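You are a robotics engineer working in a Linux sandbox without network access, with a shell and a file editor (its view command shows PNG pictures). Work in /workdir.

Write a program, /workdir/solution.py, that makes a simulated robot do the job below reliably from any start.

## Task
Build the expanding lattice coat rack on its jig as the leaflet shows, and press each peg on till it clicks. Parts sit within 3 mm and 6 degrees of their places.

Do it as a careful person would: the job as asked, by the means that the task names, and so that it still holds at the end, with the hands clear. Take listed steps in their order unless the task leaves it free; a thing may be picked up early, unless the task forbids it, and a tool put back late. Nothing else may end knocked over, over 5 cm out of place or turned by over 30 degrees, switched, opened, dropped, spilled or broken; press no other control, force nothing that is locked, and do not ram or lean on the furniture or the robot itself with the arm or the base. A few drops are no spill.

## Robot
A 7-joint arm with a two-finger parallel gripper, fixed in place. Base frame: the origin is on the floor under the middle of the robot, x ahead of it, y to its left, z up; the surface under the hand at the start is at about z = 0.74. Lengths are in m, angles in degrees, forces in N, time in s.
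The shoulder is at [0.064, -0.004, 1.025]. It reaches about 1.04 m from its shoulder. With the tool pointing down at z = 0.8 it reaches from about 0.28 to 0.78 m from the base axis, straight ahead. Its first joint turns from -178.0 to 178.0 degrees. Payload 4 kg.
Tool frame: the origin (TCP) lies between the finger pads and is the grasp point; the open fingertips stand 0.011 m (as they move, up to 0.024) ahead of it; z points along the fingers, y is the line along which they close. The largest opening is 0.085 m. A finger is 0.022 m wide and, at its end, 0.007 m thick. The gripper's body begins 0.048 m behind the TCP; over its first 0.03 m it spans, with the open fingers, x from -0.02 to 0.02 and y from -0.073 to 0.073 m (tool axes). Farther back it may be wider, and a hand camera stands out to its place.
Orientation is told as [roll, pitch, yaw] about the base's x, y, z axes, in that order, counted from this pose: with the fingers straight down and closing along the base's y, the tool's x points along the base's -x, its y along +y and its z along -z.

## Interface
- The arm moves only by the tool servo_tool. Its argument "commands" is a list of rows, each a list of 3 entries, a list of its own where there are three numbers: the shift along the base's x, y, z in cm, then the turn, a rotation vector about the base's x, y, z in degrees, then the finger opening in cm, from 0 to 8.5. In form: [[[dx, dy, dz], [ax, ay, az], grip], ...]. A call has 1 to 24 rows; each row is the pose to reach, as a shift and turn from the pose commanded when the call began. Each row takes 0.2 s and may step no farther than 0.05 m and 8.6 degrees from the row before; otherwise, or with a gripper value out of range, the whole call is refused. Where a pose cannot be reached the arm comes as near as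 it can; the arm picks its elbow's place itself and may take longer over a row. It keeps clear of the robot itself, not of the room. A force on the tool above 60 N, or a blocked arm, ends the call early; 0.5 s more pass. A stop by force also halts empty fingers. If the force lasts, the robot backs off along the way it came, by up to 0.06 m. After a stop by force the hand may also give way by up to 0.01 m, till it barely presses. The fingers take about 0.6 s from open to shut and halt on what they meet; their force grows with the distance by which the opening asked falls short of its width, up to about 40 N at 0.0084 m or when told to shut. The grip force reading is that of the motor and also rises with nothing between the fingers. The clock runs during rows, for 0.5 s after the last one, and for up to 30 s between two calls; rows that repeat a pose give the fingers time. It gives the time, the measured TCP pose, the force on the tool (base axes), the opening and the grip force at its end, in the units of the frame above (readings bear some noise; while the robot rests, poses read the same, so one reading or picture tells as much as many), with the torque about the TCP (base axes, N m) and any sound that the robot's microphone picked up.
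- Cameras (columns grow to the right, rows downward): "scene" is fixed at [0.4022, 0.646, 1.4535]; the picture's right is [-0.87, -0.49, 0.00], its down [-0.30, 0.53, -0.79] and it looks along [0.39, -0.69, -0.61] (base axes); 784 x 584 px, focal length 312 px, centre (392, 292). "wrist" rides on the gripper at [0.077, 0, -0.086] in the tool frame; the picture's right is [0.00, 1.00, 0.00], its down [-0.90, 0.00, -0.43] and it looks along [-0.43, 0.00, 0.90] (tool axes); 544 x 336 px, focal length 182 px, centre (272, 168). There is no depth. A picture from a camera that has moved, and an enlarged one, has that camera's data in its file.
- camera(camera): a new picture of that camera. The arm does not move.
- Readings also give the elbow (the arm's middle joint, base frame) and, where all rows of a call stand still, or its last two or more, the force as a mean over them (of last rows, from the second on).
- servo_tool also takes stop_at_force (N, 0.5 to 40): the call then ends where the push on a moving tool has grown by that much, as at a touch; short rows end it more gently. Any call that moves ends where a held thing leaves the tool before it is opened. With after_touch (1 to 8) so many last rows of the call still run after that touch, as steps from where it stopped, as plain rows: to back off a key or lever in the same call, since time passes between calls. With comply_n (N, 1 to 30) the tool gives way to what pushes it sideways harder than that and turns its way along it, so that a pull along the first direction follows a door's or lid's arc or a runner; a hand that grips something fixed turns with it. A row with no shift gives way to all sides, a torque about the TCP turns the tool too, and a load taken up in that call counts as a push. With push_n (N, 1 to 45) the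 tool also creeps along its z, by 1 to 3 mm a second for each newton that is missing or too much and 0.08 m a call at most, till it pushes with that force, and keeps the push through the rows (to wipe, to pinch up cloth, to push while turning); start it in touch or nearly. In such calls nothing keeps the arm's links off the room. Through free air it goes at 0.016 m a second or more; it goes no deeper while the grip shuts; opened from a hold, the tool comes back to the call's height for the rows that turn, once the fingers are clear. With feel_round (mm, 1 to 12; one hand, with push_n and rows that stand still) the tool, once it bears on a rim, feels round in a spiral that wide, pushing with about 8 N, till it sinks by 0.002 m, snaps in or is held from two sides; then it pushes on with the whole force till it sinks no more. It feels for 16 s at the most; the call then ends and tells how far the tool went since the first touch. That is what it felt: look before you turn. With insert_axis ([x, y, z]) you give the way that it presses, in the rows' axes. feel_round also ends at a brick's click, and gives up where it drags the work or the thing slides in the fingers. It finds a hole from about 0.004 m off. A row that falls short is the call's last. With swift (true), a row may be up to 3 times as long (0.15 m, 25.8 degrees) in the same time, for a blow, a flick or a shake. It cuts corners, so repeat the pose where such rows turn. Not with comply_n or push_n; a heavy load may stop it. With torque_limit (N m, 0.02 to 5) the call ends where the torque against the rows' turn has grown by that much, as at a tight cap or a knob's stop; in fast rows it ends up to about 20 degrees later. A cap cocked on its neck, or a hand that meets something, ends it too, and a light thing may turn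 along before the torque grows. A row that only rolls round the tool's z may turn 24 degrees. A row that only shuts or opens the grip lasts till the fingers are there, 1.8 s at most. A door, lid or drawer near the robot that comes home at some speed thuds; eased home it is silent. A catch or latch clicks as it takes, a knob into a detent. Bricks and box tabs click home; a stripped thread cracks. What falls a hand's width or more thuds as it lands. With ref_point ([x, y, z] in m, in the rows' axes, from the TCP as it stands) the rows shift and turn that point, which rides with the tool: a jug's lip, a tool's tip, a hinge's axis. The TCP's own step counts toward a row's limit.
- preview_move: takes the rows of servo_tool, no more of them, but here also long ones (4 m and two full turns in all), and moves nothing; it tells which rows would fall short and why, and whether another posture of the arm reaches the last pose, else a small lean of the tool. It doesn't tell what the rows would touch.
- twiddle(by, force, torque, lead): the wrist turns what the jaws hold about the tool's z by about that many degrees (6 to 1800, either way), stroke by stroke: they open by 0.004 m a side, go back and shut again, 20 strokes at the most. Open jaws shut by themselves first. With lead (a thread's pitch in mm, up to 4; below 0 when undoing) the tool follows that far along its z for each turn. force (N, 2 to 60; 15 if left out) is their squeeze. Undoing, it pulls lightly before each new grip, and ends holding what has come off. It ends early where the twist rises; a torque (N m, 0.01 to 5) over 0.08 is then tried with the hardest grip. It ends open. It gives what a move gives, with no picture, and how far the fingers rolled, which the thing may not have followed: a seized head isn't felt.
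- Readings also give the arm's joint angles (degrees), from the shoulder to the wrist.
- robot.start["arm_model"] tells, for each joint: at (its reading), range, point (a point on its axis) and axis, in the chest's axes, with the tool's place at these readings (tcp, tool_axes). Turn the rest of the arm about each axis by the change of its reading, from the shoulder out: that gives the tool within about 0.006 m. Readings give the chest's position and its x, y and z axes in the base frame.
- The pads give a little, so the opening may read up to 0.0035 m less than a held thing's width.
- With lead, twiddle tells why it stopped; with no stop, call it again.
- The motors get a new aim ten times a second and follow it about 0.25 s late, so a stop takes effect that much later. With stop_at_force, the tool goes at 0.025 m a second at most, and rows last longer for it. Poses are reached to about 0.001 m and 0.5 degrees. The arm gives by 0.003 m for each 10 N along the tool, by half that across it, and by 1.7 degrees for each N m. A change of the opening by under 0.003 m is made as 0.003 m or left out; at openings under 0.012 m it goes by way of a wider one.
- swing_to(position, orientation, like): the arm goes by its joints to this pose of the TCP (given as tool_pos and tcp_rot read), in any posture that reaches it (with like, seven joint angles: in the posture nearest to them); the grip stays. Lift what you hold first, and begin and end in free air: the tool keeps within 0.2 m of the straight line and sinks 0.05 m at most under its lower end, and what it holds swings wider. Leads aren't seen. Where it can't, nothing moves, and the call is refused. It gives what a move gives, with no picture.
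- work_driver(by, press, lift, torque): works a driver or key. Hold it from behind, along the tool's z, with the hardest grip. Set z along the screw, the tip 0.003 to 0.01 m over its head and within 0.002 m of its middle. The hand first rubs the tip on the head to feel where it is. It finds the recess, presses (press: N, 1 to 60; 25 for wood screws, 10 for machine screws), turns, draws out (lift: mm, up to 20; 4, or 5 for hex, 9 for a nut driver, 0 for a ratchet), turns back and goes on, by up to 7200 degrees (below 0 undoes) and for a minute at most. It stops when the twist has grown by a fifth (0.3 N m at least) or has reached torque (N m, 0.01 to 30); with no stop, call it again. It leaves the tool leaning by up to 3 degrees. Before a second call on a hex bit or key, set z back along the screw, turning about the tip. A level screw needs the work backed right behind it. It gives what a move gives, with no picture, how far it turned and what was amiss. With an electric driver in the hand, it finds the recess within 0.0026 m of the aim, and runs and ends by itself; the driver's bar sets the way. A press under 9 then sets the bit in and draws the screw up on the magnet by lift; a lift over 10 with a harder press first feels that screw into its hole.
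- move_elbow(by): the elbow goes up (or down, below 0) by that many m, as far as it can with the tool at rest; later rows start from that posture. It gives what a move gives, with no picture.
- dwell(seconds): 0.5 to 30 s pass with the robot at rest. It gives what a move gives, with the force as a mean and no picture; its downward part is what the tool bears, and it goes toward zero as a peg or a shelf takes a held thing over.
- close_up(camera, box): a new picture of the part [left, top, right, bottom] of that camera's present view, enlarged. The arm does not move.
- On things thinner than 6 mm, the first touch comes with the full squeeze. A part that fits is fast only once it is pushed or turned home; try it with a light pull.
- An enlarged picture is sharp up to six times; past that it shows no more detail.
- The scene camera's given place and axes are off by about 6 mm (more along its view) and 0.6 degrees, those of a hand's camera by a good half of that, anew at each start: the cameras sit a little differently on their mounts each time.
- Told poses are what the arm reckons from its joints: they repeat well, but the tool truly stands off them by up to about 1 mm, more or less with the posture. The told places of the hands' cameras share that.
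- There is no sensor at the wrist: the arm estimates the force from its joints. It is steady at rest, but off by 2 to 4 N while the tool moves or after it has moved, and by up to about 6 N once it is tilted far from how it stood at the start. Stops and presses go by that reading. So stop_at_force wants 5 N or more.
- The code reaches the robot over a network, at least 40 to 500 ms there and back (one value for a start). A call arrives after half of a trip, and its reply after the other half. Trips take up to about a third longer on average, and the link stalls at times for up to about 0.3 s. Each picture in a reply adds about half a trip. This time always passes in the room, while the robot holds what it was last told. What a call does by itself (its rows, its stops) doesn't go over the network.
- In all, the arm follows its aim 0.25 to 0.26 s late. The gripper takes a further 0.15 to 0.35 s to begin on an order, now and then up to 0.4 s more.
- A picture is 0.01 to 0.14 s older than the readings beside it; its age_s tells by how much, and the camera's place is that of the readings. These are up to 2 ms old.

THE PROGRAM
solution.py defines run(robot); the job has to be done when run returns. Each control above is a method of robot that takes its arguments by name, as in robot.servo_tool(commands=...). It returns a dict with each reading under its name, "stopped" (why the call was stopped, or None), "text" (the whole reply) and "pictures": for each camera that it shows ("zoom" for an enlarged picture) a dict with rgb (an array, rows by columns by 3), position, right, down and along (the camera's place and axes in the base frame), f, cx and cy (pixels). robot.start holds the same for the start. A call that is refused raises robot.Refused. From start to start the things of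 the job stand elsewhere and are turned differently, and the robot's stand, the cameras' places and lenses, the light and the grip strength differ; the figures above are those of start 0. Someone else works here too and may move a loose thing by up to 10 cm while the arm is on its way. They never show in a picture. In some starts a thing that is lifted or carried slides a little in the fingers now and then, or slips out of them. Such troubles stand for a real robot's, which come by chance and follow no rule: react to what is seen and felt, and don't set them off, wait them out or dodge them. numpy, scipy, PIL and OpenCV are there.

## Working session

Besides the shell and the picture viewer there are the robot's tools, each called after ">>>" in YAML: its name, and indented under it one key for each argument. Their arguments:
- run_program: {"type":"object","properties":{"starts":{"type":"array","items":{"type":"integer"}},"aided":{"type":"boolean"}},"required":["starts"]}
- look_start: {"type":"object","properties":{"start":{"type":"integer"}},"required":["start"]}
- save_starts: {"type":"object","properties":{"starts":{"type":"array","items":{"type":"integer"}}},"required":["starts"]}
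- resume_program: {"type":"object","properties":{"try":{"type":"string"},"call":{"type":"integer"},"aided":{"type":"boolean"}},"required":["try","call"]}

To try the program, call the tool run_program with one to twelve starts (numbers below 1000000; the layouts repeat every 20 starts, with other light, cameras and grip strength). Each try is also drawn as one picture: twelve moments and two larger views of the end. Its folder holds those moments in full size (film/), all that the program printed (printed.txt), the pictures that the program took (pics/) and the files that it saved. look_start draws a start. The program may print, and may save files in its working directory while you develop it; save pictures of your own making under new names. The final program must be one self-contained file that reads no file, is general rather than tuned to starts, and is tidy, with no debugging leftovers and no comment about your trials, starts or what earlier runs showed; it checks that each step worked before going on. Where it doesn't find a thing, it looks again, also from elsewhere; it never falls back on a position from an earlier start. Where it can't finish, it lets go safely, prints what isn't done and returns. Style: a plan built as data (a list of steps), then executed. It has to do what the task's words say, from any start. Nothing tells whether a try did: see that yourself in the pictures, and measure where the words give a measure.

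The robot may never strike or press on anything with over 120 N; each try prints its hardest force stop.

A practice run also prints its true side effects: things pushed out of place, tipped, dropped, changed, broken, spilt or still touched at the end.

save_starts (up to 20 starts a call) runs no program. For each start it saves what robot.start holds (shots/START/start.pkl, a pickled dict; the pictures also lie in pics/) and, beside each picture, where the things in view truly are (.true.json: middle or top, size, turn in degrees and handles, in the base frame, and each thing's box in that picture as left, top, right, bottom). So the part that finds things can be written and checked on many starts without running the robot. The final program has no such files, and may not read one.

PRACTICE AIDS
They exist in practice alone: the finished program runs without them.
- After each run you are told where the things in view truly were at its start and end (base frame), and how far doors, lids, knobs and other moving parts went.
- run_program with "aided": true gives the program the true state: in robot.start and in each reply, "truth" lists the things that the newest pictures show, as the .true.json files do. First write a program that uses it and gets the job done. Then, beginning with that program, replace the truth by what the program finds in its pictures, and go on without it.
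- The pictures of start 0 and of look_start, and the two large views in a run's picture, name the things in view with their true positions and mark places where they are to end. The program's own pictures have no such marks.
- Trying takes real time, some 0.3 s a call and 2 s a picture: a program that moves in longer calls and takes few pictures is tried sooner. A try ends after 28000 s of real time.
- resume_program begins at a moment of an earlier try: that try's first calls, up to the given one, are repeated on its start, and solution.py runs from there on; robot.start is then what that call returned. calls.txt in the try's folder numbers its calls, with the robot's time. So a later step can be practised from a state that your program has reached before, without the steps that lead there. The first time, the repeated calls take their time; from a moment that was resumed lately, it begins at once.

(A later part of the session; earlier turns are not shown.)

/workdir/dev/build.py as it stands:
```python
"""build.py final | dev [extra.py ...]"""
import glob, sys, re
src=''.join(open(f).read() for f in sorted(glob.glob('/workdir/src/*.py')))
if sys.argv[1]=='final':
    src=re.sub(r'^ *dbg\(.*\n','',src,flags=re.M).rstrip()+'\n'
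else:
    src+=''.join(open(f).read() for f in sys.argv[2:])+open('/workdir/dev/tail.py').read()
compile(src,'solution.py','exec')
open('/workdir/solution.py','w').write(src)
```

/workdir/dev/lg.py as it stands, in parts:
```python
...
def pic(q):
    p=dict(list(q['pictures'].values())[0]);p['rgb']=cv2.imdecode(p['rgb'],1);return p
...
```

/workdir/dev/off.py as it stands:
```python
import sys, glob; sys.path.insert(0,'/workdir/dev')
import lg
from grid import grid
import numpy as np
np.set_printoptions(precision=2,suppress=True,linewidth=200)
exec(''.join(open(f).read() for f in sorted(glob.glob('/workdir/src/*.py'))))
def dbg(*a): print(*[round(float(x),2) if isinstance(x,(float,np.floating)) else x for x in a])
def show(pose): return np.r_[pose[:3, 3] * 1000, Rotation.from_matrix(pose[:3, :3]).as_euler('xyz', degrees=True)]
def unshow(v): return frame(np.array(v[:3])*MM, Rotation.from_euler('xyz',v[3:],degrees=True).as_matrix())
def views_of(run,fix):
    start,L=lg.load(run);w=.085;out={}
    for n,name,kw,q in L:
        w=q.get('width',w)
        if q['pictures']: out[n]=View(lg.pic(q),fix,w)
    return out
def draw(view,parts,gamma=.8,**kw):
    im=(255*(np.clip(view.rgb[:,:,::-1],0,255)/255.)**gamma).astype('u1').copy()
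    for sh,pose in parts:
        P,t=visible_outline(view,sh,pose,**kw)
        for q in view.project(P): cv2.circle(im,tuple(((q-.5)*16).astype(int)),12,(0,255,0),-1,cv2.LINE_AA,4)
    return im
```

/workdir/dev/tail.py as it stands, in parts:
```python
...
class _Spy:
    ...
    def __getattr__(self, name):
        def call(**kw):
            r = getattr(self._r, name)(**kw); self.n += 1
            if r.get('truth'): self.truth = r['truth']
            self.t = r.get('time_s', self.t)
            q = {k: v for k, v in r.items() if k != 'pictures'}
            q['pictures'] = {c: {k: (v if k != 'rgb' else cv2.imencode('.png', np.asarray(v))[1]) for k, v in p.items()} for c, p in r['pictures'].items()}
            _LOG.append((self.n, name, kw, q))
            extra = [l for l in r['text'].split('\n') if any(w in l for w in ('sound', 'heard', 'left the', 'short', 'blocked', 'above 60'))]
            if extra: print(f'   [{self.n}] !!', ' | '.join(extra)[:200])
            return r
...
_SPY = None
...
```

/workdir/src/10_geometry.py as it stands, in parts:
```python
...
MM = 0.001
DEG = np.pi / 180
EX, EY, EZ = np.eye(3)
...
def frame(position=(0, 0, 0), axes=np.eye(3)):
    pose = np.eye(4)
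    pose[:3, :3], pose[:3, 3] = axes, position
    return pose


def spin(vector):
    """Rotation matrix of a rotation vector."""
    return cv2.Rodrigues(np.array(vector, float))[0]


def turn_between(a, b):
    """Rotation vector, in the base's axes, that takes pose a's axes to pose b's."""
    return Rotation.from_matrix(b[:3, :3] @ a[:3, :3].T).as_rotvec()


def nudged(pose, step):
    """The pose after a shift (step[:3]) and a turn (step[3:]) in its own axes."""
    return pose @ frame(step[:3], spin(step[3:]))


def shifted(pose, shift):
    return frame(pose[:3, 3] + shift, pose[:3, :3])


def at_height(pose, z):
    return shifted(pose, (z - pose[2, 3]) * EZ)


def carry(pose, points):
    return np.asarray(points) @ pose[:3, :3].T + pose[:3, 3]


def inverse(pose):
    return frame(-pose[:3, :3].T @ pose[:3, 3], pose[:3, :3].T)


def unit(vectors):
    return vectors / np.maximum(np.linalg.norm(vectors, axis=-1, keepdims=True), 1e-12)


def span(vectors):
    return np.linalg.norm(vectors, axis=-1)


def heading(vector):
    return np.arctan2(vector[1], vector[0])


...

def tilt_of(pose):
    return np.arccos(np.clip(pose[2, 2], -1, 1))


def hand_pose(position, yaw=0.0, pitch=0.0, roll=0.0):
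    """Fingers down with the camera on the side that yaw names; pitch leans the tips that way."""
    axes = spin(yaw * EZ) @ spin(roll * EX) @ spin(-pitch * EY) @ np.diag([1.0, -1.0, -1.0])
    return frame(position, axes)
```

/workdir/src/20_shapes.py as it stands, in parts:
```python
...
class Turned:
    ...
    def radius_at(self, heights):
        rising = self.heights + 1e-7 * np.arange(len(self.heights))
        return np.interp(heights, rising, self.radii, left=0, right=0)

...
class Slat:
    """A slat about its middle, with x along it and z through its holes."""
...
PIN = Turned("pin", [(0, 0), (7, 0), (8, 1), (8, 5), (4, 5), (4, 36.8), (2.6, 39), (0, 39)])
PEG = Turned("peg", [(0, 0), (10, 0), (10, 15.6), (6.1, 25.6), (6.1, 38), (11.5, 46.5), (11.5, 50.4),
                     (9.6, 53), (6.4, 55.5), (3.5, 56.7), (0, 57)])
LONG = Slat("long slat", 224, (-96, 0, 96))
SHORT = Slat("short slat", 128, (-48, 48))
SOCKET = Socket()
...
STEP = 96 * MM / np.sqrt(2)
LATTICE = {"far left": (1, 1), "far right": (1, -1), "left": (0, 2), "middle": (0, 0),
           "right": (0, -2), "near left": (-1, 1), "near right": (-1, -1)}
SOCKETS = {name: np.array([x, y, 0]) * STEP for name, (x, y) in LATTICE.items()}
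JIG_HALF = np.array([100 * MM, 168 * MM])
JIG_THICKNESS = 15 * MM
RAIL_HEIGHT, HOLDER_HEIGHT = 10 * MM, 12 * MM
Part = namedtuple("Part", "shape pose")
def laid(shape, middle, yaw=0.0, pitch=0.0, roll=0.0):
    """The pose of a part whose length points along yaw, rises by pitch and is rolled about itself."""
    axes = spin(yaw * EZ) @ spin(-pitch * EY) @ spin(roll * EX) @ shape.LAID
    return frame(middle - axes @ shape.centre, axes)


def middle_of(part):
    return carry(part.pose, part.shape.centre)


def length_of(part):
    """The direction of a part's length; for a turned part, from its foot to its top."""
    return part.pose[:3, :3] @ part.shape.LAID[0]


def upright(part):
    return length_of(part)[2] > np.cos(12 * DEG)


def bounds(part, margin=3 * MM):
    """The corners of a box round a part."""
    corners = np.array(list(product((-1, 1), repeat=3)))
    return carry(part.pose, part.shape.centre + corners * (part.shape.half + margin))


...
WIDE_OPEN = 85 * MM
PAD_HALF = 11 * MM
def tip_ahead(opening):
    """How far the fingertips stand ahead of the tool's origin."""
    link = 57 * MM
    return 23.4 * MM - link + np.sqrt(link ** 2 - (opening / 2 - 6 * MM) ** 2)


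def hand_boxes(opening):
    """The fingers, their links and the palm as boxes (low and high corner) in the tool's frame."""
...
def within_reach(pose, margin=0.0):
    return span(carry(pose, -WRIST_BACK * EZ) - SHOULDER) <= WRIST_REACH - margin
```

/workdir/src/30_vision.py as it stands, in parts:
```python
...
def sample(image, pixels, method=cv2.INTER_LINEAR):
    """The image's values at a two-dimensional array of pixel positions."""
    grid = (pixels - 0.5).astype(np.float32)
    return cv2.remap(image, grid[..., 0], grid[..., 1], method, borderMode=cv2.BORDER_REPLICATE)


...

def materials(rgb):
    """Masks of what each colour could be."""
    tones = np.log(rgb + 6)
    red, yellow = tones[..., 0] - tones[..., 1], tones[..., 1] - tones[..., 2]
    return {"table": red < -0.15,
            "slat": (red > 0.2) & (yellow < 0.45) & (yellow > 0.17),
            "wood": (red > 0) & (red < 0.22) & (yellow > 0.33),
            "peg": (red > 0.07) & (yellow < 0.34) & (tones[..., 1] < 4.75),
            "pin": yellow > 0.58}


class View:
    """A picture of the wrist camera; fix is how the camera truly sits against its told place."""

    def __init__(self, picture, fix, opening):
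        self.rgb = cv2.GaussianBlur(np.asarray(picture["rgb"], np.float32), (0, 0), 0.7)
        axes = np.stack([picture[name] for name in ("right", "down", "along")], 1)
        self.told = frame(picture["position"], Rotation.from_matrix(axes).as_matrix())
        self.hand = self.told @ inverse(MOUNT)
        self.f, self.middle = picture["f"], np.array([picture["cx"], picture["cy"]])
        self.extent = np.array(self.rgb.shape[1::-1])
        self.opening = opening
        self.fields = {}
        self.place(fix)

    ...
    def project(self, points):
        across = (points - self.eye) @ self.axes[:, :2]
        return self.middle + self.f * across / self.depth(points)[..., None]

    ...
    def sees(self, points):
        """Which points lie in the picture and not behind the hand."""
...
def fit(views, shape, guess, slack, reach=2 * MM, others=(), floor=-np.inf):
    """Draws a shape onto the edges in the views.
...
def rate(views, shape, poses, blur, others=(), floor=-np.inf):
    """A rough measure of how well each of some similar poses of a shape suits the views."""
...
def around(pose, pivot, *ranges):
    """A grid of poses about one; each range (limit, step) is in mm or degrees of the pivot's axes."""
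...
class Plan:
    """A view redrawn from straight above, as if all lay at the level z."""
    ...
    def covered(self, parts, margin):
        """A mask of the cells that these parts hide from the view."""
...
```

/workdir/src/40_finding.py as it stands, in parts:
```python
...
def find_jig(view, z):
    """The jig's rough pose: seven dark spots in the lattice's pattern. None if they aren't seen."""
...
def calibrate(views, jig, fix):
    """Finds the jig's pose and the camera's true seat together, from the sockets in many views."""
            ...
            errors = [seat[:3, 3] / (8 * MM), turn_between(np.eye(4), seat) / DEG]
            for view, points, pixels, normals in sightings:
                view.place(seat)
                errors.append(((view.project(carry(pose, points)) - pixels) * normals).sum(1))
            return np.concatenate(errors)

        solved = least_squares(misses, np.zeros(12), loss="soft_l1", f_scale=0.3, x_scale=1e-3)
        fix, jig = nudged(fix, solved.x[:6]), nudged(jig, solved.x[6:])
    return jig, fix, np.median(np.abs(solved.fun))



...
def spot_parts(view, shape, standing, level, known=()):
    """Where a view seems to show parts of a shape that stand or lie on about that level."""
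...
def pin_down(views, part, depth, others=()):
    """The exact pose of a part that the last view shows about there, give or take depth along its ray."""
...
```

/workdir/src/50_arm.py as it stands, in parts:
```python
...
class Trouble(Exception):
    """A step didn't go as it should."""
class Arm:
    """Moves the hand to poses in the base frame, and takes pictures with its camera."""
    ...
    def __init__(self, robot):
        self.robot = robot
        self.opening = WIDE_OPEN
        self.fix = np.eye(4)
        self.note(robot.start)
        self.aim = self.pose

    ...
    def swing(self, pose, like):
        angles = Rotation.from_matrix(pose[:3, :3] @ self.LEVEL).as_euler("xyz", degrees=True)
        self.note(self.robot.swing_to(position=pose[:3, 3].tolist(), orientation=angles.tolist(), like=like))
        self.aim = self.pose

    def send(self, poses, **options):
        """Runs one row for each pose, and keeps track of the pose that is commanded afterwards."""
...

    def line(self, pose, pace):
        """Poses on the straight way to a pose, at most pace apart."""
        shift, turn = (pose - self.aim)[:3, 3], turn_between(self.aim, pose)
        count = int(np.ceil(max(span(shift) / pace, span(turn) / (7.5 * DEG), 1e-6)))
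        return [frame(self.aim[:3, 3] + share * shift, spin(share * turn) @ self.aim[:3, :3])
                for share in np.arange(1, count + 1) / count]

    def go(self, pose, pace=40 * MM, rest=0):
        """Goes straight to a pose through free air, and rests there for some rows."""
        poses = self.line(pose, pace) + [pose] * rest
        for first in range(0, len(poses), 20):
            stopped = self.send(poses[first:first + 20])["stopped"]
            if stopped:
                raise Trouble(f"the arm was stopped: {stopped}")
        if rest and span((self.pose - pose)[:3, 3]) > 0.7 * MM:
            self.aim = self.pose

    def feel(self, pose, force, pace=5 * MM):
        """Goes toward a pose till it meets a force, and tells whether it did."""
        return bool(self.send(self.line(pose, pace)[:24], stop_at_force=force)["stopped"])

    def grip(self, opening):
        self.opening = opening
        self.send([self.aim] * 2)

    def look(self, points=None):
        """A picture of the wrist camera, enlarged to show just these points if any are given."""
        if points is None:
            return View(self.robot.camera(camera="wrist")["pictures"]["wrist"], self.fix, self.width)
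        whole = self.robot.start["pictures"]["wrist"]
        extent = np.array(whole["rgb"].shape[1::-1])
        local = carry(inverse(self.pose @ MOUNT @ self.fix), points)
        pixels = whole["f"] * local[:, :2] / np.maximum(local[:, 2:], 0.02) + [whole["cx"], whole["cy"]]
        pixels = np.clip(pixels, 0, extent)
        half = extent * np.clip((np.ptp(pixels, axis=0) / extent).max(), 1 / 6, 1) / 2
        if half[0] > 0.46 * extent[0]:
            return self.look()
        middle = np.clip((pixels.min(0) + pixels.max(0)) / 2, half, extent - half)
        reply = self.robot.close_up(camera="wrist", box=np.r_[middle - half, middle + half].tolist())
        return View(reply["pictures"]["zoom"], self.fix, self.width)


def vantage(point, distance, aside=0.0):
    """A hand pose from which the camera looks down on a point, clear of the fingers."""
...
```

```bash
cd /workdir; cat > src/60_grasps.py <<'E'


# ---------------------------------------------------------------- grasps and room for the hand

Grasp = namedtuple("Grasp", "pose width held")
CAMERA_AND_WRIST = np.array([[(20, -25, -125), (105, 25, -72)], [(-48, -48, -330), (48, 48, -140)]]) * MM
CORNERS = np.array(list(product((0, 1), repeat=3)))


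def hand_body(opening, load=None):
    """Boxes round the whole hand and round what it holds, in the tool's frame."""
    boxes = [hand_boxes(opening), CAMERA_AND_WRIST]
    if load:
        skin = carry(load.pose, load.shape.skin())
        boxes.append([[skin.min(0), skin.max(0)]])
    return np.concatenate(boxes)


def lowest(pose, boxes):
    return carry(pose, boxes[:, CORNERS, np.arange(3)])[..., 2].min()


def room(pose, boxes, points, floor):
    """The least distance from boxes that ride with a pose to some points and to the floor."""
    bottom = lowest(pose, boxes)
    local = carry(inverse(pose), points[points[:, 2] > bottom - 15 * MM])
    gaps = [span(np.maximum(np.maximum(low - local, local - high), 0)).min(initial=1) for low, high in boxes]
    return min(bottom - floor, *gaps)


def skins(parts):
    return np.vstack([np.empty((0, 3))] + [carry(part.pose, part.shape.skin()) for part in parts])


def low_obstacles(view, part, table):
    """Points on top of the rails, holders and other slats that a view shows round a part."""
    plan = Plan(view, table + RAIL_HEIGHT, cell=1.5 * MM)
    free = plan.valid & ~plan.covered([part], 2.5 * MM)
    masks = {name: cv2.morphologyEx((mask & free).astype(np.uint8), cv2.MORPH_OPEN, np.ones((3, 3)))
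             for name, mask in materials(plan.rgb).items()}
    holders = cv2.morphologyEx(masks["wood"], cv2.MORPH_OPEN, np.ones((13, 13)))
    tops = ((masks["wood"], RAIL_HEIGHT), (holders, HOLDER_HEIGHT), (masks["slat"], 2 * RAIL_HEIGHT))
    return np.vstack([plan.points[mask > 0] + (height - RAIL_HEIGHT) * EZ for mask, height in tops])


def pinch(base, pitch, depth, width):
    """The hand pose that takes the base's origin between its pads, their lowest corner depth under it."""
    lean = abs(np.sin(pitch))
    across = min(2 * PAD_HALF, depth / max(lean, 1e-6))
    touch = np.array([np.sign(pitch) * (across / 2 - PAD_HALF), 0,
                      tip_ahead(width) - (depth - across / 2 * lean) / np.cos(pitch)])
    return base @ hand_pose((0, 0, 0), pitch=pitch) @ frame(-touch)


def yaw_of(hand):
    return heading(np.cross(EZ, hand[:3, 1]))


def slat_grasps(part):
    slat = part.shape
    for flip in (0, np.pi):
        pose = part.pose @ frame(axes=spin(flip * EZ))
        along = pose[:3, 0]
        left = unit(np.cross(EZ, along))
        axes = np.stack([along, left, np.cross(along, left)], 1)
        lean = np.arctan2(pose[:3, 1] @ axes[:, 2], pose[:3, 1] @ left)
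        if 2.5 * DEG < abs(lean) < 10 * DEG:
            axes, lean = pose[:3, :3], 0.0
        sin, cos = abs(np.sin(lean)), abs(np.cos(lean))
        wide, thick = slat.WIDTH / 2, slat.THICKNESS / 2
        width = 2 * (wide * cos + thick * sin)
        depth = min(abs(wide * sin - thick * cos) + 4 * MM, wide * sin + thick * cos - 1.5 * MM)
        offsets = np.arange(0, slat.straight - 3 * MM, 6 * MM)
        for offset, pitch in product(np.r_[offsets, -offsets[1:]], np.arange(0, 41, 5) * DEG):
            hand = pinch(frame(pose[:3, 3] + offset * along, axes), pitch, depth, width)
            cost = abs(offset) / (30 * MM) + pitch / (15 * DEG) + abs(heading(along)) / (180 * DEG)
            yield cost, Grasp(hand, width, Part(slat, inverse(hand) @ pose))


def turned_grasps(part, steep):
    shape, axis = part.shape, length_of(part)
    if upright(part):
        yaws, pitches = np.arange(-90, 91, 15) * DEG, np.arange(0, 31, 5)
        grips = {PIN: [(30, 9)], PEG: [(48.5, 10)]}[shape]
    else:
        yaws = heading(axis) + np.array([0, np.pi])
        pitches = (0, 15, -15, 30, -25, 40) + ((50, 55) if steep else ())
        grips = {PIN: [(25, 4.6), (20, 4.6), (31, 3.6), (3, 6), (3, 3)],
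                 PEG: [(48.5, 9), (8, 8), (48.5, 4), (8, 4)]}[shape]
    for yaw, pitch, (rank, (height, depth)) in product(yaws, pitches, enumerate(grips)):
        width = 2 * shape.radius_at(height * MM)
        hand = pinch(frame(carry(part.pose, height * MM * EZ), spin(yaw * EZ)), pitch * DEG, depth * MM, width)
        forward = unit(np.cross(-hand[:3, 1], axis))
        pose = frame(part.pose[:3, 3], np.stack([forward, np.cross(axis, forward), axis], 1))
        cost = rank + abs(pitch) / 15 + abs(yaw_of(hand)) / (60 * DEG)
        yield cost, Grasp(hand, width, Part(shape, inverse(hand) @ pose))


def grasps(part, steep):
    """The ways to take a part that the arm reaches, the best first; steep allows a strongly leaning hand."""
    ranked = slat_grasps(part) if isinstance(part.shape, Slat) else turned_grasps(part, steep)
    return [grasp for _, grasp in sorted(ranked, key=lambda pair: pair[0]) if workable(grasp.pose)]


def workable(hand):
    """Whether the arm can take this pose and lift the hand from it."""
    return abs(yaw_of(hand)) < 112 * DEG and within_reach(hand) and within_reach(shifted(hand, 75 * MM * EZ))
E
cat > src/70_job.py <<'E'


# ---------------------------------------------------------------- the plan

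# A step puts a part over these sockets. Its origin ends at the height seat over the jig's top, meets
# its mate at the height entry, and waits at the height hover while the camera checks both.
Step = namedtuple("Step", "shape sockets seat entry hover")
PIN_TIP = PIN.length - SOCKET.DEPTH


def pin_step(socket):
    return Step(PIN, (socket,), -SOCKET.DEPTH, 0.0, 12 * MM)


def slat_step(layer, *sockets):
    entry = PIN_TIP + Slat.THICKNESS / 2
    return Step(LONG if len(sockets) == 3 else SHORT, sockets, (layer + 0.5) * Slat.THICKNESS, entry, entry + 12 * MM)


def peg_step(socket):
    return Step(PEG, (socket,), 2 * Slat.THICKNESS, PIN_TIP, PIN_TIP + 28 * MM)


RIGHT_TO_LEFT = ("right", "far right", "near right", "middle", "far left", "near left", "left")
PLAN = [
    *map(pin_step, RIGHT_TO_LEFT),
    slat_step(0, "near left", "middle", "far right"),
    slat_step(0, "left", "far left"),
    slat_step(0, "near right", "right"),
    slat_step(1, "near right", "middle", "far left"),
    slat_step(1, "near left", "left"),
    slat_step(1, "right", "far right"),
    *map(peg_step, RIGHT_TO_LEFT),
]


def describe(step):
    return f"{step.shape.name} at {' - '.join(step.sockets)}"


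# Where the hand first looks for the jig, and the hand's poses about the jig for calibrating the camera:
# (x, height) in mm, (yaw, pitch, roll) in degrees.
TABLE_GUESS = 0.74
LOOKOUTS = ((0.6, 0.0), (0.6, 0.25), (0.6, -0.25), (0.45, 0.0), (0.72, 0.0))
ELBOW_UP = [0, 25, 0, 90, 0, 65, 0]
CALIBRATION = ((0, 140, 0, 0, 0), (0, 100, -45, 0, 0), (0, 100, -90, 0, 0), (0, 110, 0, 0, -20),
               (0, 110, 0, 20, 0), (0, 110, 0, 0, 20), (0, 100, 90, 0, 0), (0, 100, 45, 0, 0),
               (-40, 100, 0, -12, 0))
# Points about the jig's middle over which the camera looks for parts, and spots to put a part down.
STATIONS = ((0, 0.28), (0, -0.32), (0.12, -0.32), (-0.12, -0.32), (0.22, -0.32), (0, 0), (-0.2, 0),
            (-0.2, 0.3), (-0.26, -0.32), (0.14, 0), (0.17, 0.3), (-0.32, 0.15), (-0.32, -0.15))
SPARE_SPOTS = ((-0.2, 0), (-0.2, 0.12), (-0.2, -0.08), (-0.2, 0.24))
ATTEMPTS = 12


# ---------------------------------------------------------------- doing the job

class Builder:
    """Keeps track of the parts and carries out the plan's steps."""

    def __init__(self, robot):
        self.arm = Arm(robot)
        self.jig = self.table = self.jig_top = None
        self.loose = []
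        self.fitted = {}
        self.load = None

    # ---- what is where

    def known(self):
        return self.loose + list(self.fitted.values())

    def obstacles(self, but=None):
        return np.vstack([self.jig_top, skins(part for part in self.known() if part is not but)])

    def missing(self, shape):
        return sum(step.shape is shape for step in PLAN) - sum(part.shape is shape for part in self.known())

    def forget(self, part):
        self.loose = [other for other in self.loose if other is not part]

    def goal(self, step):
        sockets = np.array([SOCKETS[name] for name in step.sockets])
        yaw = heading(sockets[-1] - sockets[0])
        return self.jig @ frame(sockets.mean(0) + step.seat * EZ, spin(yaw * EZ))

    def level_at(self, point):
        """About how high the things lie at a point."""
        if (np.abs(carry(inverse(self.jig), point)[:2]) > JIG_HALF).any():
            return self.table + 7 * MM
        return self.jig[2, 3] + 10 * MM * any(isinstance(step.shape, Slat) for step in self.fitted)

    # ---- moving

    def travel(self, pose, rest=0):
        """Goes to a pose: up as far as needed, across and down."""
        arm, points = self.arm, self.obstacles()
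        boxes = hand_body(max(arm.width, arm.opening), self.load)
        for level in min(arm.aim[2, 3], pose[2, 3]) + np.arange(0, 200, 5) * MM:
            start, end = (at_height(one, max(one[2, 3], level)) for one in (arm.aim, pose))
            way = [start] + between(start, end, 12 * MM)
            if all(room(one, boxes, points, self.jig[2, 3]) > 9 * MM for one in way):
                break
        pace = 30 * MM if self.load else 45 * MM
        if start[2, 3] > arm.aim[2, 3]:
            arm.go(start, 15 * MM)
        if end[2, 3] > pose[2, 3]:
            arm.go(end, pace)
            pace = 15 * MM
        arm.go(pose, pace, rest)

    # ---- looking

    def find_the_jig(self):
        arm = self.arm
        arm.swing(hand_pose((0.52, 0, TABLE_GUESS + 0.26)), ELBOW_UP)
        for (x, y), rise in ((lookout, rise) for rise in (15, 45, -15) for lookout in LOOKOUTS):
            top = TABLE_GUESS + rise * MM
            arm.go(vantage(np.array([x, y, top]), 0.35), rest=2)
            jig = find_jig(arm.look(), top)
            if jig is None:
                continue
            views = []
            for ahead, height, *angles in CALIBRATION:
                arm.go(hand_pose(jig[:3, 3] + np.array([ahead, 0, height]) * MM, *np.multiply(angles, DEG)), rest=3)
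                views.append(arm.look())
            solved = calibrate(views, jig, arm.fix)
            if solved:
                break
        else:
            raise Trouble("the jig wasn't found")
        jig, arm.fix = solved
        dbg('jig', show(jig), 'fix', show(arm.fix))
        self.jig = frame(jig[:3, 3], spin(heading(jig[:3, 0]) * EZ))
        self.table = jig[2, 3] - JIG_THICKNESS
        grid = np.mgrid[-1:1:67j, -1:1:113j, 0:0:1j].reshape(3, -1).T
        self.jig_top = carry(self.jig, grid * [*JIG_HALF, 0])
        arm.balance(views[0], self.jig_top)

    def note_parts(self, view, shape, standing, level):
        """Adds the parts of a shape that a view shows and that aren't known yet."""
        for sighting in spot_parts(view, shape, standing, level, self.known()):
            if not self.missing(shape):
                return
            found = pin_down([view], sighting.part, 0.0 if standing else 12 * MM, self.known())
            part = Part(shape, found.pose)
            taken = any(span(middle_of(part) - middle_of(other)) < 14 * MM for other in self.loose)
            dbg('  spotted', shape.name, standing, show(found.pose), sighting.score, found.support, taken)
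            if found.support > 0.7 and not taken:
                self.loose.append(part)

    def survey(self, shapes, near=None):
        """Looks over the table, first near a point if one is given, till no part of these shapes is missing."""
        points = [carry(self.jig, [x, y, 0]) for x, y in STATIONS]
        if near is not None:
            points = [np.r_[near[:2], self.jig[2, 3]]] + sorted(points, key=lambda point: span(point - near))
        tile = np.array(list(product((-0.125, 0.125), (-0.2, 0.2), (0,))))
        for point in points:
            wanted = [shape for shape in shapes if self.missing(shape)]
            if not wanted:
                return
            self.arm.opening = WIDE_OPEN
            self.travel(vantage(point, 0.34), rest=2)
            level, views = self.level_at(point), {}
            for shape in wanted:
                small = isinstance(shape, Turned)
                if small not in views:
                    views[small] = self.arm.look(point + tile if small else None)
                for standing in (True, False) if small else (False,):
                    if self.missing(shape):
                        self.note_parts(views[small], shape, standing, level)

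    def locate(self, part):
        """Looks closely from two sides at a part that should be there; gives it and the low things round it."""
        shape, middle = part.shape, middle_of(part)
        distance = max(0.21, 2.3 * shape.half.max())
        views = []
        for aside in (np.copysign(0.45 * distance, -middle[1]), 0.0):
            self.travel(vantage(middle, distance, aside), rest=2)
            views.append(self.arm.look(bounds(part, 30 * MM if aside == 0 else 20 * MM)))
        self.forget(part)
        others = [other for other in self.known() if span(middle_of(other) - middle) < 0.2]
        level = part.pose[2, 3] if upright(part) else self.level_at(middle)
        sightings = spot_parts(views[-1], shape, upright(part), level, others)
        for sighting in [one for one in sightings if span((middle_of(one.part) - middle)[:2]) < 30 * MM][:2]:
            found = pin_down(views, sighting.part, 24 * MM, others)
            dbg('  located', shape.name, show(found.pose), sighting.score, found.support)
            if found.support > 0.62:
                part = Part(shape, found.pose)
                self.loose.insert(0, part)
                return part, low_obstacles(views[-1], part, self.table)
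        raise Trouble(f"the {shape.name} isn't where it was")

    def check_load(self, view):
        """Measures how the part sits in the fingers."""
        shape, pose = self.load.shape, view.hand @ self.load.pose
        pivot = frame(carry(view.hand, 15 * MM * EZ), view.hand[:3, :3])
        slack = (4, 2, 4, 5, 5, 2) if isinstance(shape, Slat) else (4, 1, 4, 0.5, 5, 0.01)
        others = list(self.fitted.values())
        best = fit([view], shape, pose, slack, others=others)
        if best.support < 0.93:
            rated = []
            for pitch in (0, 6, -6, 12, -12, 20, -20, 30, -30):
                tilted = nudged(pivot, np.r_[0, 0, 0, 0, pitch * DEG, 0]) @ inverse(pivot) @ pose
                poses = around(tilted, pivot, (15, 1), (1, 1), (12, 1.5), None, (3, 1.5))
                scores = rate([view], shape, poses, 0.4 * MM)
                rated.append((scores.max(), poses[scores.argmax()]))
            for _, guess in sorted(rated, key=lambda pair: -pair[0])[:3]:
                best = max(best, fit([view], shape, guess, slack, others=others), key=lambda one: one.support)
        dbg('  in hand', show(inverse(pose) @ best.pose), best.support, self.arm.width * 1000)
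        if best.support < 0.6:
            raise Trouble(f"the {shape.name} can't be made out in the fingers")
        self.load = Part(shape, inverse(view.hand) @ best.pose)

    def in_place(self, step, view):
        """Whether a view shows the step's part on its seat."""
        goal = self.goal(step)
        others = [part for other, part in self.fitted.items() if other != step]
        slack = (2, 2, 2, 2, 2, 1) if isinstance(step.shape, Slat) else (2, 2, 2, 3, 3, 0.01)
        found = fit([view], step.shape, goal, slack, others=others, floor=self.jig[2, 3] - 1 * MM)
        off = span(bounds(Part(step.shape, found.pose), 0) - bounds(Part(step.shape, goal), 0)).max()
        dbg('  in place', show(inverse(goal) @ found.pose), found.support, off * 1000)
        return found.support > 0.6 and off < 4 * MM

    # ---- handling

    def spare_spot(self, but):
        """A free spot on the table in front of the jig."""
        others = skins(part for part in self.loose if part is not but)
        spots = [carry(self.jig, [x, y, -JIG_THICKNESS]) for x, y in SPARE_SPOTS]
        return max(spots, key=lambda spot: span(others - spot).min(initial=0.16))

    def rest_poses(self, grasp, standing, spot):
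        """The hand poses that put a held part down at a spot, standing or lying along the table's edge."""
        shape, held = grasp.held
        sides = np.copysign(90 * DEG, yaw_of(grasp.pose)) * np.array([1, -1])
        if standing:
            poses = [frame(spot, spin(yaw * EZ)) for yaw in sides]
        elif isinstance(shape, Slat):
            poses = [laid(shape, spot, yaw) for yaw in sides]
        else:
            poses = [laid(shape, spot, yaw, roll=roll) for yaw, roll in product(sides, (0, np.pi))]
        hands = []
        for pose in poses:
            hand = pose @ inverse(held)
            if isinstance(shape, Slat):
                roll = np.arcsin(hand[2, 1])
                hand = frame(hand[:3, 3], spin((np.clip(roll, -0.6, 0.6) - roll) * hand[:3, 0]) @ hand[:3, :3])
            if -hand[2, 2] > np.cos(46 * DEG) and workable(hand):
                hands.append(hand)
        return sorted(hands, key=lambda hand: abs(yaw_of(hand) - yaw_of(grasp.pose)))

    def seat_pose(self, grasp, step):
        """The pose in which the held part can be put on its seat, or None."""
        goal, points = self.goal(step), self.obstacles()
        for yaw in (0,) if isinstance(step.shape, Slat) else (0, 20, -20):
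            pose = goal @ frame(axes=spin(yaw * DEG * EZ))
            hand = pose @ inverse(grasp.held.pose)
            level = abs(hand[2, 1]) < np.sin(4 * DEG) and -10 * DEG < np.arcsin(hand[2, 0]) < 41 * DEG
            if (level and hand[2, 2] < 0 and workable(hand) and abs(yaw_of(hand) - yaw_of(grasp.pose)) < 165 * DEG
                    and room(hand, hand_body(grasp.width + 8 * MM), points, self.table) > 0.5 * MM):
                return pose
        return None

    def choose_grasp(self, part, low, step):
        """A grasp with room for the hand, and the opening for it; best one that serves for the step itself."""
        points, spot = np.vstack([low, self.obstacles(but=part)]), self.spare_spot(part)
        points = points[span(points - middle_of(part)) < 0.3]
        ways = grasps(part, steep=span(middle_of(part) - spot) < 0.06)
        uses = [lambda grasp: self.seat_pose(grasp, step) is not None,
                lambda grasp: isinstance(part.shape, Turned) and self.rest_poses(grasp, True, spot),
                lambda grasp: self.rest_poses(grasp, False, spot)]
        for gap, least in ((5 * MM, 0.9 * MM), (2.5 * MM, 0.5 * MM), (1.5 * MM, 0.05 * MM)):
            for use, grasp in product(uses, ways):
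                widths = grasp.width + 2 * gap, grasp.width + 1 * MM
                if all(room(grasp.pose, hand_body(width), points, self.table) > least
                       for width in widths) and use(grasp):
                    return grasp, widths[0]
        self.forget(part)
        self.loose.append(part)
        raise Trouble(f"there is no room to grasp the {part.shape.name}")

    def pick_up(self, part, grasp, opening):
        arm = self.arm
        dbg('  grasp', show(grasp.pose), 'held', show(grasp.held.pose), opening * 1000)
        top = skins([part])[:, 2].max()
        rise = top + 12 * MM - lowest(grasp.pose, hand_boxes(opening))
        arm.opening = opening
        self.travel(shifted(grasp.pose, rise * EZ), rest=2)
        others = [other for other in self.known() if other is not part]
        still = fit([arm.look(bounds(part, 5 * MM))], *part, (2, 2, 0.1, 0.1, 0.1, 0.1), others=others)
        dbg('  still', show(inverse(part.pose) @ still.pose), still.support)
        if still.support < 0.45:
            raise Trouble(f"the {part.shape.name} has moved")
        arm.go(shifted(grasp.pose, 8 * MM * EZ), 10 * MM)
        if arm.feel(grasp.pose, 12) and arm.pose[2, 3] > grasp.pose[2, 3] + 2 * MM:
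            raise Trouble(f"the fingers met something beside the {part.shape.name}")
        arm.grip(0)
        dbg('  gripped', arm.width * 1000, show(inverse(grasp.pose) @ arm.pose))
        if not -4.5 * MM < arm.width - grasp.width < 3 * MM:
            arm.grip(opening)
            raise Trouble(f"the {part.shape.name} isn't properly between the fingers")
        self.forget(part)
        self.load = Part(part.shape, inverse(arm.pose) @ grasp.pose @ grasp.held.pose)
        arm.go(shifted(arm.aim, 12 * MM * EZ), 5 * MM)

    def let_go(self, gap):
        """Opens the fingers and lifts them over the part; gives the part as it was left."""
        arm, part = self.arm, Part(self.load.shape, self.arm.pose @ self.load.pose)
        arm.grip(min(arm.width + 2 * gap, WIDE_OPEN))
        self.load = None
        rise = skins([part])[:, 2].max() + 15 * MM - lowest(arm.aim, hand_boxes(arm.opening))
        arm.go(shifted(arm.aim, rise * EZ), 10 * MM, rest=1)
        return part

    def put_down(self):
        """Puts the held part on a free spot, standing if it can, to be taken anew."""
        arm, spot = self.arm, self.spare_spot(None)

        def touching():
            grasp = Grasp(arm.aim, arm.width, self.load)
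            hands = self.rest_poses(grasp, True, spot) if isinstance(self.load.shape, Turned) else []
            hand = (hands + self.rest_poses(grasp, False, spot) + [hand_pose(spot)])[0]
            bottom = min(skins([Part(self.load.shape, hand @ self.load.pose)])[:, 2].min(),
                         lowest(hand, hand_body(arm.width)) - 0.5 * MM)
            return shifted(hand, (self.table + 0.5 * MM - bottom) * EZ)

        self.travel(shifted(touching(), 25 * MM * EZ), rest=2)
        try:
            self.check_load(arm.look(bounds(Part(self.load.shape, arm.pose @ self.load.pose), 12 * MM)))
        except Trouble as trouble:
            print(f"Putting it down by feel: {trouble}.")
        hand = touching()
        dbg('  put down', show(hand), show(hand @ self.load.pose))
        arm.go(shifted(hand, 15 * MM * EZ), 10 * MM)
        arm.feel(hand, 8)
        self.loose.insert(0, self.let_go(14 * MM))

    def line_up(self, step, seat):
        """Holds the part over its seat and measures both; gives the seat as the camera finds it."""
        arm, shape = self.arm, step.shape
        for _ in range(4):
            over = shifted(seat, (step.hover - step.seat) * EZ)
            self.travel(over @ inverse(self.load.pose), rest=2)
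            view = arm.look(np.vstack([bounds(Part(shape, over), 10 * MM),
                                       bounds(Part(SOCKET, shifted(seat, (step.entry - step.seat) * EZ)))]))
            self.check_load(view)
            load = Part(shape, view.hand @ self.load.pose)
            if span(bounds(load) - bounds(Part(shape, over))).max() < 4 * MM:
                break
        if isinstance(shape, Slat):
            return seat
        if shape is PIN:
            mate, floor = Part(SOCKET, shifted(seat, -step.seat * EZ)), -np.inf
        else:
            mate, floor = Part(PIN, shifted(seat, -(step.seat + SOCKET.DEPTH) * EZ)), seat[2, 3] + 3 * MM
        found = fit([view], *mate, (2, 2, 0.01, 0.01, 0.01, 0.01), others=[load], floor=floor)
        dbg('  mate', show(inverse(mate.pose) @ found.pose)[:2], found.support)
        return shifted(seat, (found.pose - mate.pose)[:3, 3]) if found.support > 0.6 else seat

    def insert(self, step, seat):
        """Lowers the held part onto its mate till it is well past the entry."""
        arm = self.arm
        slack = {PIN: 1.8 * MM, PEG: 9 * MM}.get(step.shape, 2 * MM)
        for attempt in range(3):
            found = self.line_up(step, seat)
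            hand = found @ inverse(self.load.pose)
            arm.go(shifted(hand, (step.entry - step.seat + 4 * MM) * EZ), 5 * MM)
            stopped = arm.feel(shifted(hand, -1 * MM * EZ), 14)
            dbg('  down', stopped, show(inverse(found) @ arm.pose @ self.load.pose), _SPY.last['force'])
            if attempt and arm.pose[2, 3] > hand[2, 3] + slack:
                arm.send([arm.aim] * 3, push_n=10, feel_round=2.5, insert_axis=[0, 0, -1])
                dbg('  felt round', show(inverse(found) @ arm.pose @ self.load.pose), _SPY.last['stopped'])
            if arm.pose[2, 3] < hand[2, 3] + slack:
                return hand
        raise Trouble(f"the {step.shape.name} doesn't go onto its seat")

    def press_home(self, hand):
        arm = self.arm
        for force in (20, 35, 45, 45):
            reply = arm.send([arm.aim] * 8, push_n=force, insert_axis=[0, 0, -1])
            dbg('  press', force, (arm.pose - hand)[:3, 3] * 1000, reply['force'], reply['text'][-300:])
            if "click" in reply["text"]:
                return
        raise Trouble("the peg doesn't click")

    def attempt(self, step):
        """Brings a part one stage nearer to the step's end: onto its seat, or to where it can be taken better."""
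        if not any(part.shape is step.shape for part in self.loose):
            raise Trouble(f"no {step.shape.name} is in sight")
        part, low = self.locate(next(part for part in self.loose if part.shape is step.shape))
        grasp, opening = self.choose_grasp(part, low, step)
        seat = self.seat_pose(grasp, step)
        self.pick_up(part, grasp, opening)
        if seat is None:
            return self.put_down()
        hand = self.insert(step, seat)
        if step.shape is PEG:
            self.press_home(hand)
        self.let_go(4 * MM)
        goal = Part(step.shape, self.goal(step))
        if not self.in_place(step, self.arm.look(bounds(goal, 6 * MM))):
            raise Trouble(f"the {step.shape.name} isn't on its seat")
        self.fitted[step] = goal

    def carry_out(self, step):
        for _ in range(ATTEMPTS):
            dbg(describe(step))
            try:
                self.attempt(step)
            except Trouble as trouble:
                print(f"{describe(step)}: {trouble}.")
                self.recover(step.shape)
            if step in self.fitted:
                return
        raise Trouble(f"the {describe(step)} couldn't be fitted")

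    def recover(self, shape):
        arm = self.arm
        if self.load and arm.width > 4 * MM:
            self.put_down()
        self.load = None
        self.survey([shape], near=arm.pose[:3, 3])


def run(robot):
    builder = Builder(robot)
    try:
        builder.find_the_jig()
        builder.survey([PIN, PEG, LONG, SHORT])
        builder.loose.sort(key=lambda part: span(middle_of(part) - builder.jig[:3, 3]))
        for step in PLAN:
            builder.carry_out(step)
    except Trouble as trouble:
        print(f"Giving up: {trouble}.")
    builder.travel(vantage(builder.jig[:3, 3], 0.34))
    builder.arm.look()
E
python - <<'E'
p='/workdir/src/10_geometry.py';s=open(p).read()
s=s.replace('''def tilt_of(pose):
    return np.arccos(np.clip(pose[2, 2], -1, 1))
''','''def between(start, end, pace):
    """Poses on the straight way from start to end, at most pace and 7.5 degrees apart."""
    shift, turn = (end - start)[:3, 3], turn_between(start, end)
    count = int(np.ceil(max(span(shift) / pace, span(turn) / (7.5 * DEG), 1e-6)))
    return [frame(start[:3, 3] + share * shift, spin(share * turn) @ start[:3, :3])
            for share in np.arange(1, count + 1) / count]
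''')
open(p,'w').write(s)
p='/workdir/src/50_arm.py';s=open(p).read()
a=s.index('    def line(');b=s.index('    def go(');s=s[:a]+s[b:]
s=s.replace('self.line(pose, pace)','between(self.aim, pose, pace)')
s=s.replace('''        self.fix = np.eye(4)
''','''        self.fix, self.gains = np.eye(4), np.ones(3)
''')
s=s.replace('self.fix, self.width)','self.fix, self.gains, self.width)')
s=s.replace('''    def look(self''','''    def balance(self, view, points):
        """Sets the colour gains so that the jig's top, at these points, has its known tint."""
        tint = np.median(sample(view.rgb, view.project(points[view.sees(points)])[None])[0], axis=0)
        self.gains = self.gains * JIG_TINT * tint[1] / tint

    def look(self''')
open(p,'w').write(s)
p='/workdir/src/30_vision.py';s=open(p).read()
s=s.replace('def __init__(self, picture, fix, opening):','def __init__(self, picture, fix, gains, opening):')
s=s.replace('np.asarray(picture["rgb"], np.float32), (0, 0), 0.7)','np.float32(picture["rgb"] * gains), (0, 0), 0.7)')
s=s.replace('''def materials(rgb):''','''JIG_TINT = np.array([1.086, 1.0, 0.789])


def materials(rgb):''')
open(p,'w').write(s)
p='/workdir/src/40_finding.py';s=open(p).read()
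s=s.replace('return jig, fix, np.median(np.abs(solved.fun))','return (jig, fix) if np.median(np.abs(solved.fun)) < 0.5 else None')
open(p,'w').write(s)
p='/workdir/dev/off.py';s=open(p).read()
s=s.replace('View(lg.pic(q),fix,w)','View(lg.pic(q),fix,np.ones(3),w)');open(p,'w').write(s)
p='/workdir/dev/tail.py';s=open(p).read()
s=s.replace("            self.t = r.get","            self.last = r\n            self.t = r.get")
s=s.replace("('sound', 'heard', 'left the', 'short', 'blocked', 'above 60')","('sound', 'heard', 'left the', 'fell short', 'falls short', 'blocked', 'above 60', 'reach')")
s=s.replace('''def dbg(*a):
    np.set_printoptions(precision=2, suppress=True, linewidth=200)
    print(f'[{_SPY.n} {_SPY.t:.0f}s]', *[round(float(x), 2) if isinstance(x, (float, np.floating)) else x for x in a])''','''import builtins as _b
_OUT = open('dbg.txt', 'w')
def dbg(*a):
    np.set_printoptions(precision=1, suppress=True, linewidth=200)
    _b.print(f'[{_SPY.n} {_SPY.t:.0f}s]', *[round(float(x), 2) if isinstance(x, (float, np.floating)) else x for x in a], file=_OUT, flush=True)
def print(*a):
    dbg('##', *a); _b.print(f'[{_SPY.n}]', *[str(x)[:150] for x in a])''')
s=s.replace("if extra: print(f'   [{self.n}] !!', ' | '.join(extra)[:200])","if extra: dbg('!!', ' | '.join(extra)[:200])")
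open(p,'w').write(s)
E
python dev/build.py dev; python -c "import pyflakes" 2>&1 | tail -1
```

```text
ModuleNotFoundError: No module named 'pyflakes'
```

>>> run_program:
  starts: [1]

```text
start 1: the program ran to its end; ended at 555 s after 315 calls; force stops 0; side effects: none; picture: runs/010_start1/film.png
truly, at the start (base frame, m): pivot pin middle [0.596, 0.237, 0.766], turned -90.0 degrees; pivot pin middle [0.642, 0.237, 0.766], turned -90.0 degrees; pivot pin middle [0.688, 0.237, 0.766], turned -90.0 degrees; pivot pin middle [0.734, 0.236, 0.766], turned -92.0 degrees; pivot pin middle [0.619, 0.193, 0.766], turned -90.0 degrees; pivot pin middle [0.665, 0.193, 0.766], turned -90.0 degrees; pivot pin middle [0.711, 0.193, 0.766], turned -90.0 degrees; short slat middle [0.744, -0.459, 0.745], turned -4.0 degrees; long slat middle [0.685, -0.306, 0.755], turned 0.0 degrees; short slat middle [0.536, -0.448, 0.745], turned -26.0 degrees; short slat middle [0.762, -0.416, 0.755], turned -1.0 degrees; long slat middle [0.688, -0.241, 0.755], turned 0.0 degrees; short slat middle [0.597, -0.366, 0.755], turned 4.0 degrees; coat peg middle [0.596, 0.347, 0.775], turned 0.0 degrees; coat peg middle [0.642, 0.347, 0.775], turned 0.0 degrees; coat peg middle [0.688, 0.347, 0.775], turned 0.0 degrees
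truly, at the end (base frame, m): pivot pin middle [0.582, 0.043, 0.769], turned -167.0 degrees; pivot pin middle [0.65, -0.025, 0.769], turned -81.0 degrees; pivot pin middle [0.718, 0.043, 0.769], turned -82.0 degrees; pivot pin middle [0.539, -0.097, 0.746], turned 54.0 degrees; pivot pin middle [0.717, -0.094, 0.769], turned 12.0 degrees; pivot pin middle [0.65, -0.161, 0.769], turned -79.0 degrees; pivot pin middle [0.582, -0.094, 0.769], turned -79.0 degrees; short slat middle [0.744, -0.459, 0.745], turned -4.0 degrees; long slat middle [0.685, -0.306, 0.755], turned 0.0 degrees; short slat middle [0.536, -0.448, 0.745], turned -26.0 degrees; short slat middle [0.762, -0.416, 0.755], turned -1.0 degrees; long slat middle [0.688, -0.241, 0.755], turned 0.0 degrees; short slat middle [0.597, -0.366, 0.755], turned 4.0 degrees; coat peg middle [0.596, 0.347, 0.775], turned 0.0 degrees; coat peg middle [0.642, 0.347, 0.775], turned 0.0 degrees; coat peg middle [0.688, 0.347, 0.775], turned 0.0 degrees
[95] pin at far right: the pin doesn't go onto its seat.
[246] pin at near left: the pin doesn't go onto its seat.
[311] pin at left: the pin doesn't go onto its seat.
[313] Giving up: the arm was stopped: stopped in row 10: the held thing left the tool; the commanded pose is now the measured one.
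```

```bash
cd /workdir; cut -c1-170 runs/010_start1/dbg.txt | head -90
```

```text
[21 35s] jig [650.8 -26.1 755.2  -0.2  -0.1   0.1] fix [ 2.6 -2.7 -1.3  0.1  0.3  0.2]
[23 39s]   spotted pin True [596.1 235.4 744.3  -0.2   0.4  -0. ] 0.52 0.99 False
[23 39s]   spotted pin True [735.6 234.8 745.1  -0.4  -0.8   0. ] 0.5 0.99 False
[23 39s]   spotted pin True [713.3 190.5 742.1  -1.   -0.5   0. ] 0.41 0.96 False
[23 39s]   spotted pin True [666.3 190.7 743.2  -1.   -0.    0. ] 0.36 0.95 False
[23 39s]   spotted pin True [643.2 235.7 748.    0.9  -1.4  -0. ] 0.34 0.95 False
[23 39s]   spotted pin True [689.6 235.5 744.9  -0.7  -0.7   0. ] 0.32 0.97 False
[23 39s]   spotted pin True [582.5  40.  748.8  -3.3   4.8  -0.2] 0.32 0.38 False
[23 39s]   spotted pin True [619.3 190.3 742.2  -1.    0.6  -0. ] 0.31 0.96 False
[23 39s]   spotted peg True [735.8 346.8 745.8   0.   -0.3  -0. ] 0.76 0.98 False
[23 39s]   spotted peg True [666.3 301.5 746.7  -0.6  -0.4   0. ] 0.72 0.95 False
[23 39s]   spotted peg True [712.  301.5 749.4  -0.1  -0.4   0. ] 0.71 0.97 False
[23 39s]   spotted peg True [689.3 346.4 746.5  -0.   -0.2   0. ] 0.7 0.99 False
[23 39s]   spotted peg True [595.7 347.4 742.7  -0.6  -0.1   0. ] 0.66 0.94 False
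[23 39s]   spotted peg True [620.1 301.7 748.2  -0.1  -0.   -0. ] 0.66 0.97 False
[23 39s]   spotted peg True [642.9 346.  748.    0.3   0.1   0. ] 0.59 0.99 False
[26 49s]   spotted long slat False [ 688.9 -239.9  752.7   16.7    1.1    0.1] 0.79 0.96 False
[26 49s]   spotted long slat False [ 685.9 -307.1  754.8    3.7    1.7    0.2] 0.76 0.99 False
[26 49s]   spotted short slat False [ 745.2 -463.3  742.   -17.7    0.5   -3.8] 0.77 0.98 False
[26 49s]   spotted short slat False [ 533.7 -452.5  742.2  -28.2    0.2  -26.9] 0.75 1.0 False
[26 49s]   spotted short slat False [ 597.  -367.9  755.5   -5.8   -1.3    4.4] 0.64 0.99 False
[26 49s]   spotted short slat False [ 763.8 -418.   752.3   -8.4   -4.8    0.5] 0.48 0.98 False
[26 49s] pin at right
[30 62s]   located pin [665.8 192.3 746.    0.    0.    0. ] 0.69 0.92
[30 62s]   grasp [665.9 192.3 790.4 180.    0.    0. ] held [  -0.    -0.    44.4 -180.    -0.     0. ] 18.0
[32 64s]   still [-0.4 -0.2  0.  -0.1  0.1 -0. ] 0.84
[35 68s]   gripped 8.1 [ 0.3  0.2 -0.6 -0.   0.3 -0.1]
[40 75s]   in hand [-1.5  0.   0.3  0.1  0.2  0. ] 0.98 8.1
[40 75s]   mate [-0.6 -0.1] 1.0
[42 77s]   down False [-0.5 -0.4  3.5  0.  -0.2  0.2] [-2.0, 2.2, 7.7]
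[45 79s]   in hand [-0.1 -0.  -0.2 -0.1 -0.1  0. ] 1.0 8.1
[45 79s]   mate [-0.5  0. ] 1.0
[47 82s]   down False [ 0.7 -0.7  3.7 -0.  -0.4  0.2] [-1.5, 1.4, 8.1]
[48 99s]   felt round [ 2.9  1.7  2.7 -0.1 -0.4  0.1] None
[52 102s]   in hand [  4.8  -0.1   1.2  -0.1 -10.6   0. ] 0.97 8.1
[56 105s]   in hand [-0.1  0.  -0.2  0.1 -0.2 -0. ] 0.97 8.1
[56 105s]   mate [-0.3 -0.1] 1.0
[58 108s]   down False [ 0.4 -0.4  3.7 -0.1 -0.3  0. ] [-2.5, 0.4, 9.2]
[59 114s]   felt round [-3.9 -0.1 -1.6  0.2 -0.2 -0.5] stopped in row 3: it sank and bears again, or is held from two sides; the commanded pose is now the measured one
[62 117s]   in place [ 0.5 -0.3  1.  -0.2  1.   0. ] 0.9 1.6
[62 117s] pin at far right
[66 121s]   located pin [619.6 192.5 746.2   0.   -0.   -0. ] 0.76 0.8
[66 121s]   grasp [619.6 192.5 790.6 180.    0.    0. ] held [   0.    -0.    44.4 -180.     0.     0. ] 18.0
[68 123s]   still [-0.1 -0.3  0.  -0.1  0.1 -0. ] 0.86
[71 127s]   gripped 8.1 [ 0.   0.2 -0.1 -0.3  0.2 -0.2]
[76 134s]   in hand [-1.2 -0.2  0.2 -0.2  0.2 -0. ] 0.98 8.1
[76 134s]   mate [-0.2 -0.1] 1.0
[78 136s]   down False [ 0.8 -0.6  3.9 -0.  -0.2 -0.1] [-1.3, 0.8, 8.5]
[81 138s]   in hand [-0.2 -0.  -0.4 -0.1 -0.3  0. ] 0.98 8.1
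[81 138s]   mate [-0.2 -0.2] 1.0
[83 141s]   down False [ 1.5 -0.3  3.5 -0.1 -0.4 -0.1] [-0.6, 0.2, 6.8]
[84 158s]   felt round [ 4.3  0.5  2.6 -0.2 -0.5  0.3] None
[88 161s]   in hand [ 3.9 -0.1  1.2 -0.1 -8.4  0. ] 0.97 8.1
[92 164s]   in hand [-0.2  0.1 -0.3  0.1 -0.1 -0. ] 0.99 8.1
[92 164s]   mate [-0.1 -0.1] 1.0
[94 166s]   down False [ 1.5 -0.5  3.6  0.3 -0.5 -0. ] [-1.4, 0.1, 7.8]
[95 183s]   felt round [-1.4 -0.5  2.9  0.6 -0.9  0.8] None
[95 183s] ## pin at far right: the pin doesn't go onto its seat.
[99 189s]   in hand [ 2.5  0.1  1.   0.2 -4.8 -0. ] 0.97 8.1
[99 189s]   put down [450.9 -21.  782.5 179.7  13.3  90.2] [450.8 -26.4 740.2  -0.    0.   90. ]
[103 194s] pin at far right
[107 200s]   located pin [452.3 -26.4 740.3  -0.3   0.1  -0. ] 0.47 0.81
[107 200s]   grasp [452.3 -26.2 784.6 180.    0.    0. ] held [ -0.    0.2  44.4 179.7  -0.1   0. ] 18.0
[109 201s]   still [-0.3  0.1 -0.1  0.1  0.2  0. ] 0.94
[112 205s]   gripped 8.1 [-0.1  0.1 -0.2 -0.1  0.   0.1]
[116 211s]   in hand [-1.8  0.3 -0.5  0.5  0.3  0. ] 0.97 8.1
[116 211s]   mate [ 0.  -0.2] 1.0
[118 213s]   down False [-0.8  0.1  3.6 -0.2 -0.1 -0.1] [-2.9, 0.9, 6.4]
[121 215s]   in hand [-0.1 -0.  -0.  -0.1  0.1 -0. ] 0.97 8.1
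[121 215s]   mate [-0.1 -0. ] 1.0
[123 218s]   down False [-0.3 -0.6  3.7  0.3  0.3 -0.1] [-3.6, 0.6, 8.3]
[124 221s]   felt round [-1.6 -0.2 -1.5  0.1 -0.3 -0.1] stopped in row 3: it sank and bears again, or is held from two sides; the commanded pose is now the measured one
[127 224s]   in place [-0.  -0.9 -0.1 -0.1 -0.2  0. ] 0.87 0.9
[127 224s] pin at near right
[131 228s]   located pin [711.8 192.2 746.2   0.   -0.1  -0. ] 0.62 0.94
[131 228s]   grasp [711.7 192.2 790.6 180.    0.    0. ] held [   0.    -0.    44.4 -180.     0.1    0. ] 18.0
[133 230s]   still [-0.2 -0.   0.  -0.1  0.1 -0. ] 0.85
[136 234s]   gripped 8.1 [-0.3  0.8 -0.1 -0.2  0.   0.2]
[141 241s]   in hand [-1.6 -0.6  0.  -0.   0.2 -0. ] 0.97 8.1
[141 241s]   mate [-0.2  0.3] 1.0
[143 243s]   down False [ 0.4 -0.5  4.1 -0.   0.1 -0.1] [-2.7, 0.2, 8.0]
[146 245s]   in hand [ 0.2 -0.   0.3 -0.1  0.1 -0. ] 0.98 8.1
[146 245s]   mate [-0.2  0.1] 1.0
[148 248s]   down False [ 0.8  0.8  4.5  0.1 -0.2 -0.1] [-2.7, 0.6, 9.4]
[149 265s]   felt round [-1.2 -0.1  2.2  0.1 -0.3 -0.5] None
[153 268s]   in hand [  4.2  -0.    0.9  -0.  -10.4   0. ] 0.99 8.1
[157 271s]   in hand [-0.1 -0.1 -0.1 -0.1 -0.2  0. ] 1.0 8.1
[157 271s]   mate [-0.4  0.1] 1.0
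[159 274s]   down False [-1.   0.3  3.3 -0.   0.3 -0.1] [-3.4, 0.0, 8.5]
[160 290s]   felt round [-0.3 -0.1 -1.5  0.3 -0.  -0.6] None
```

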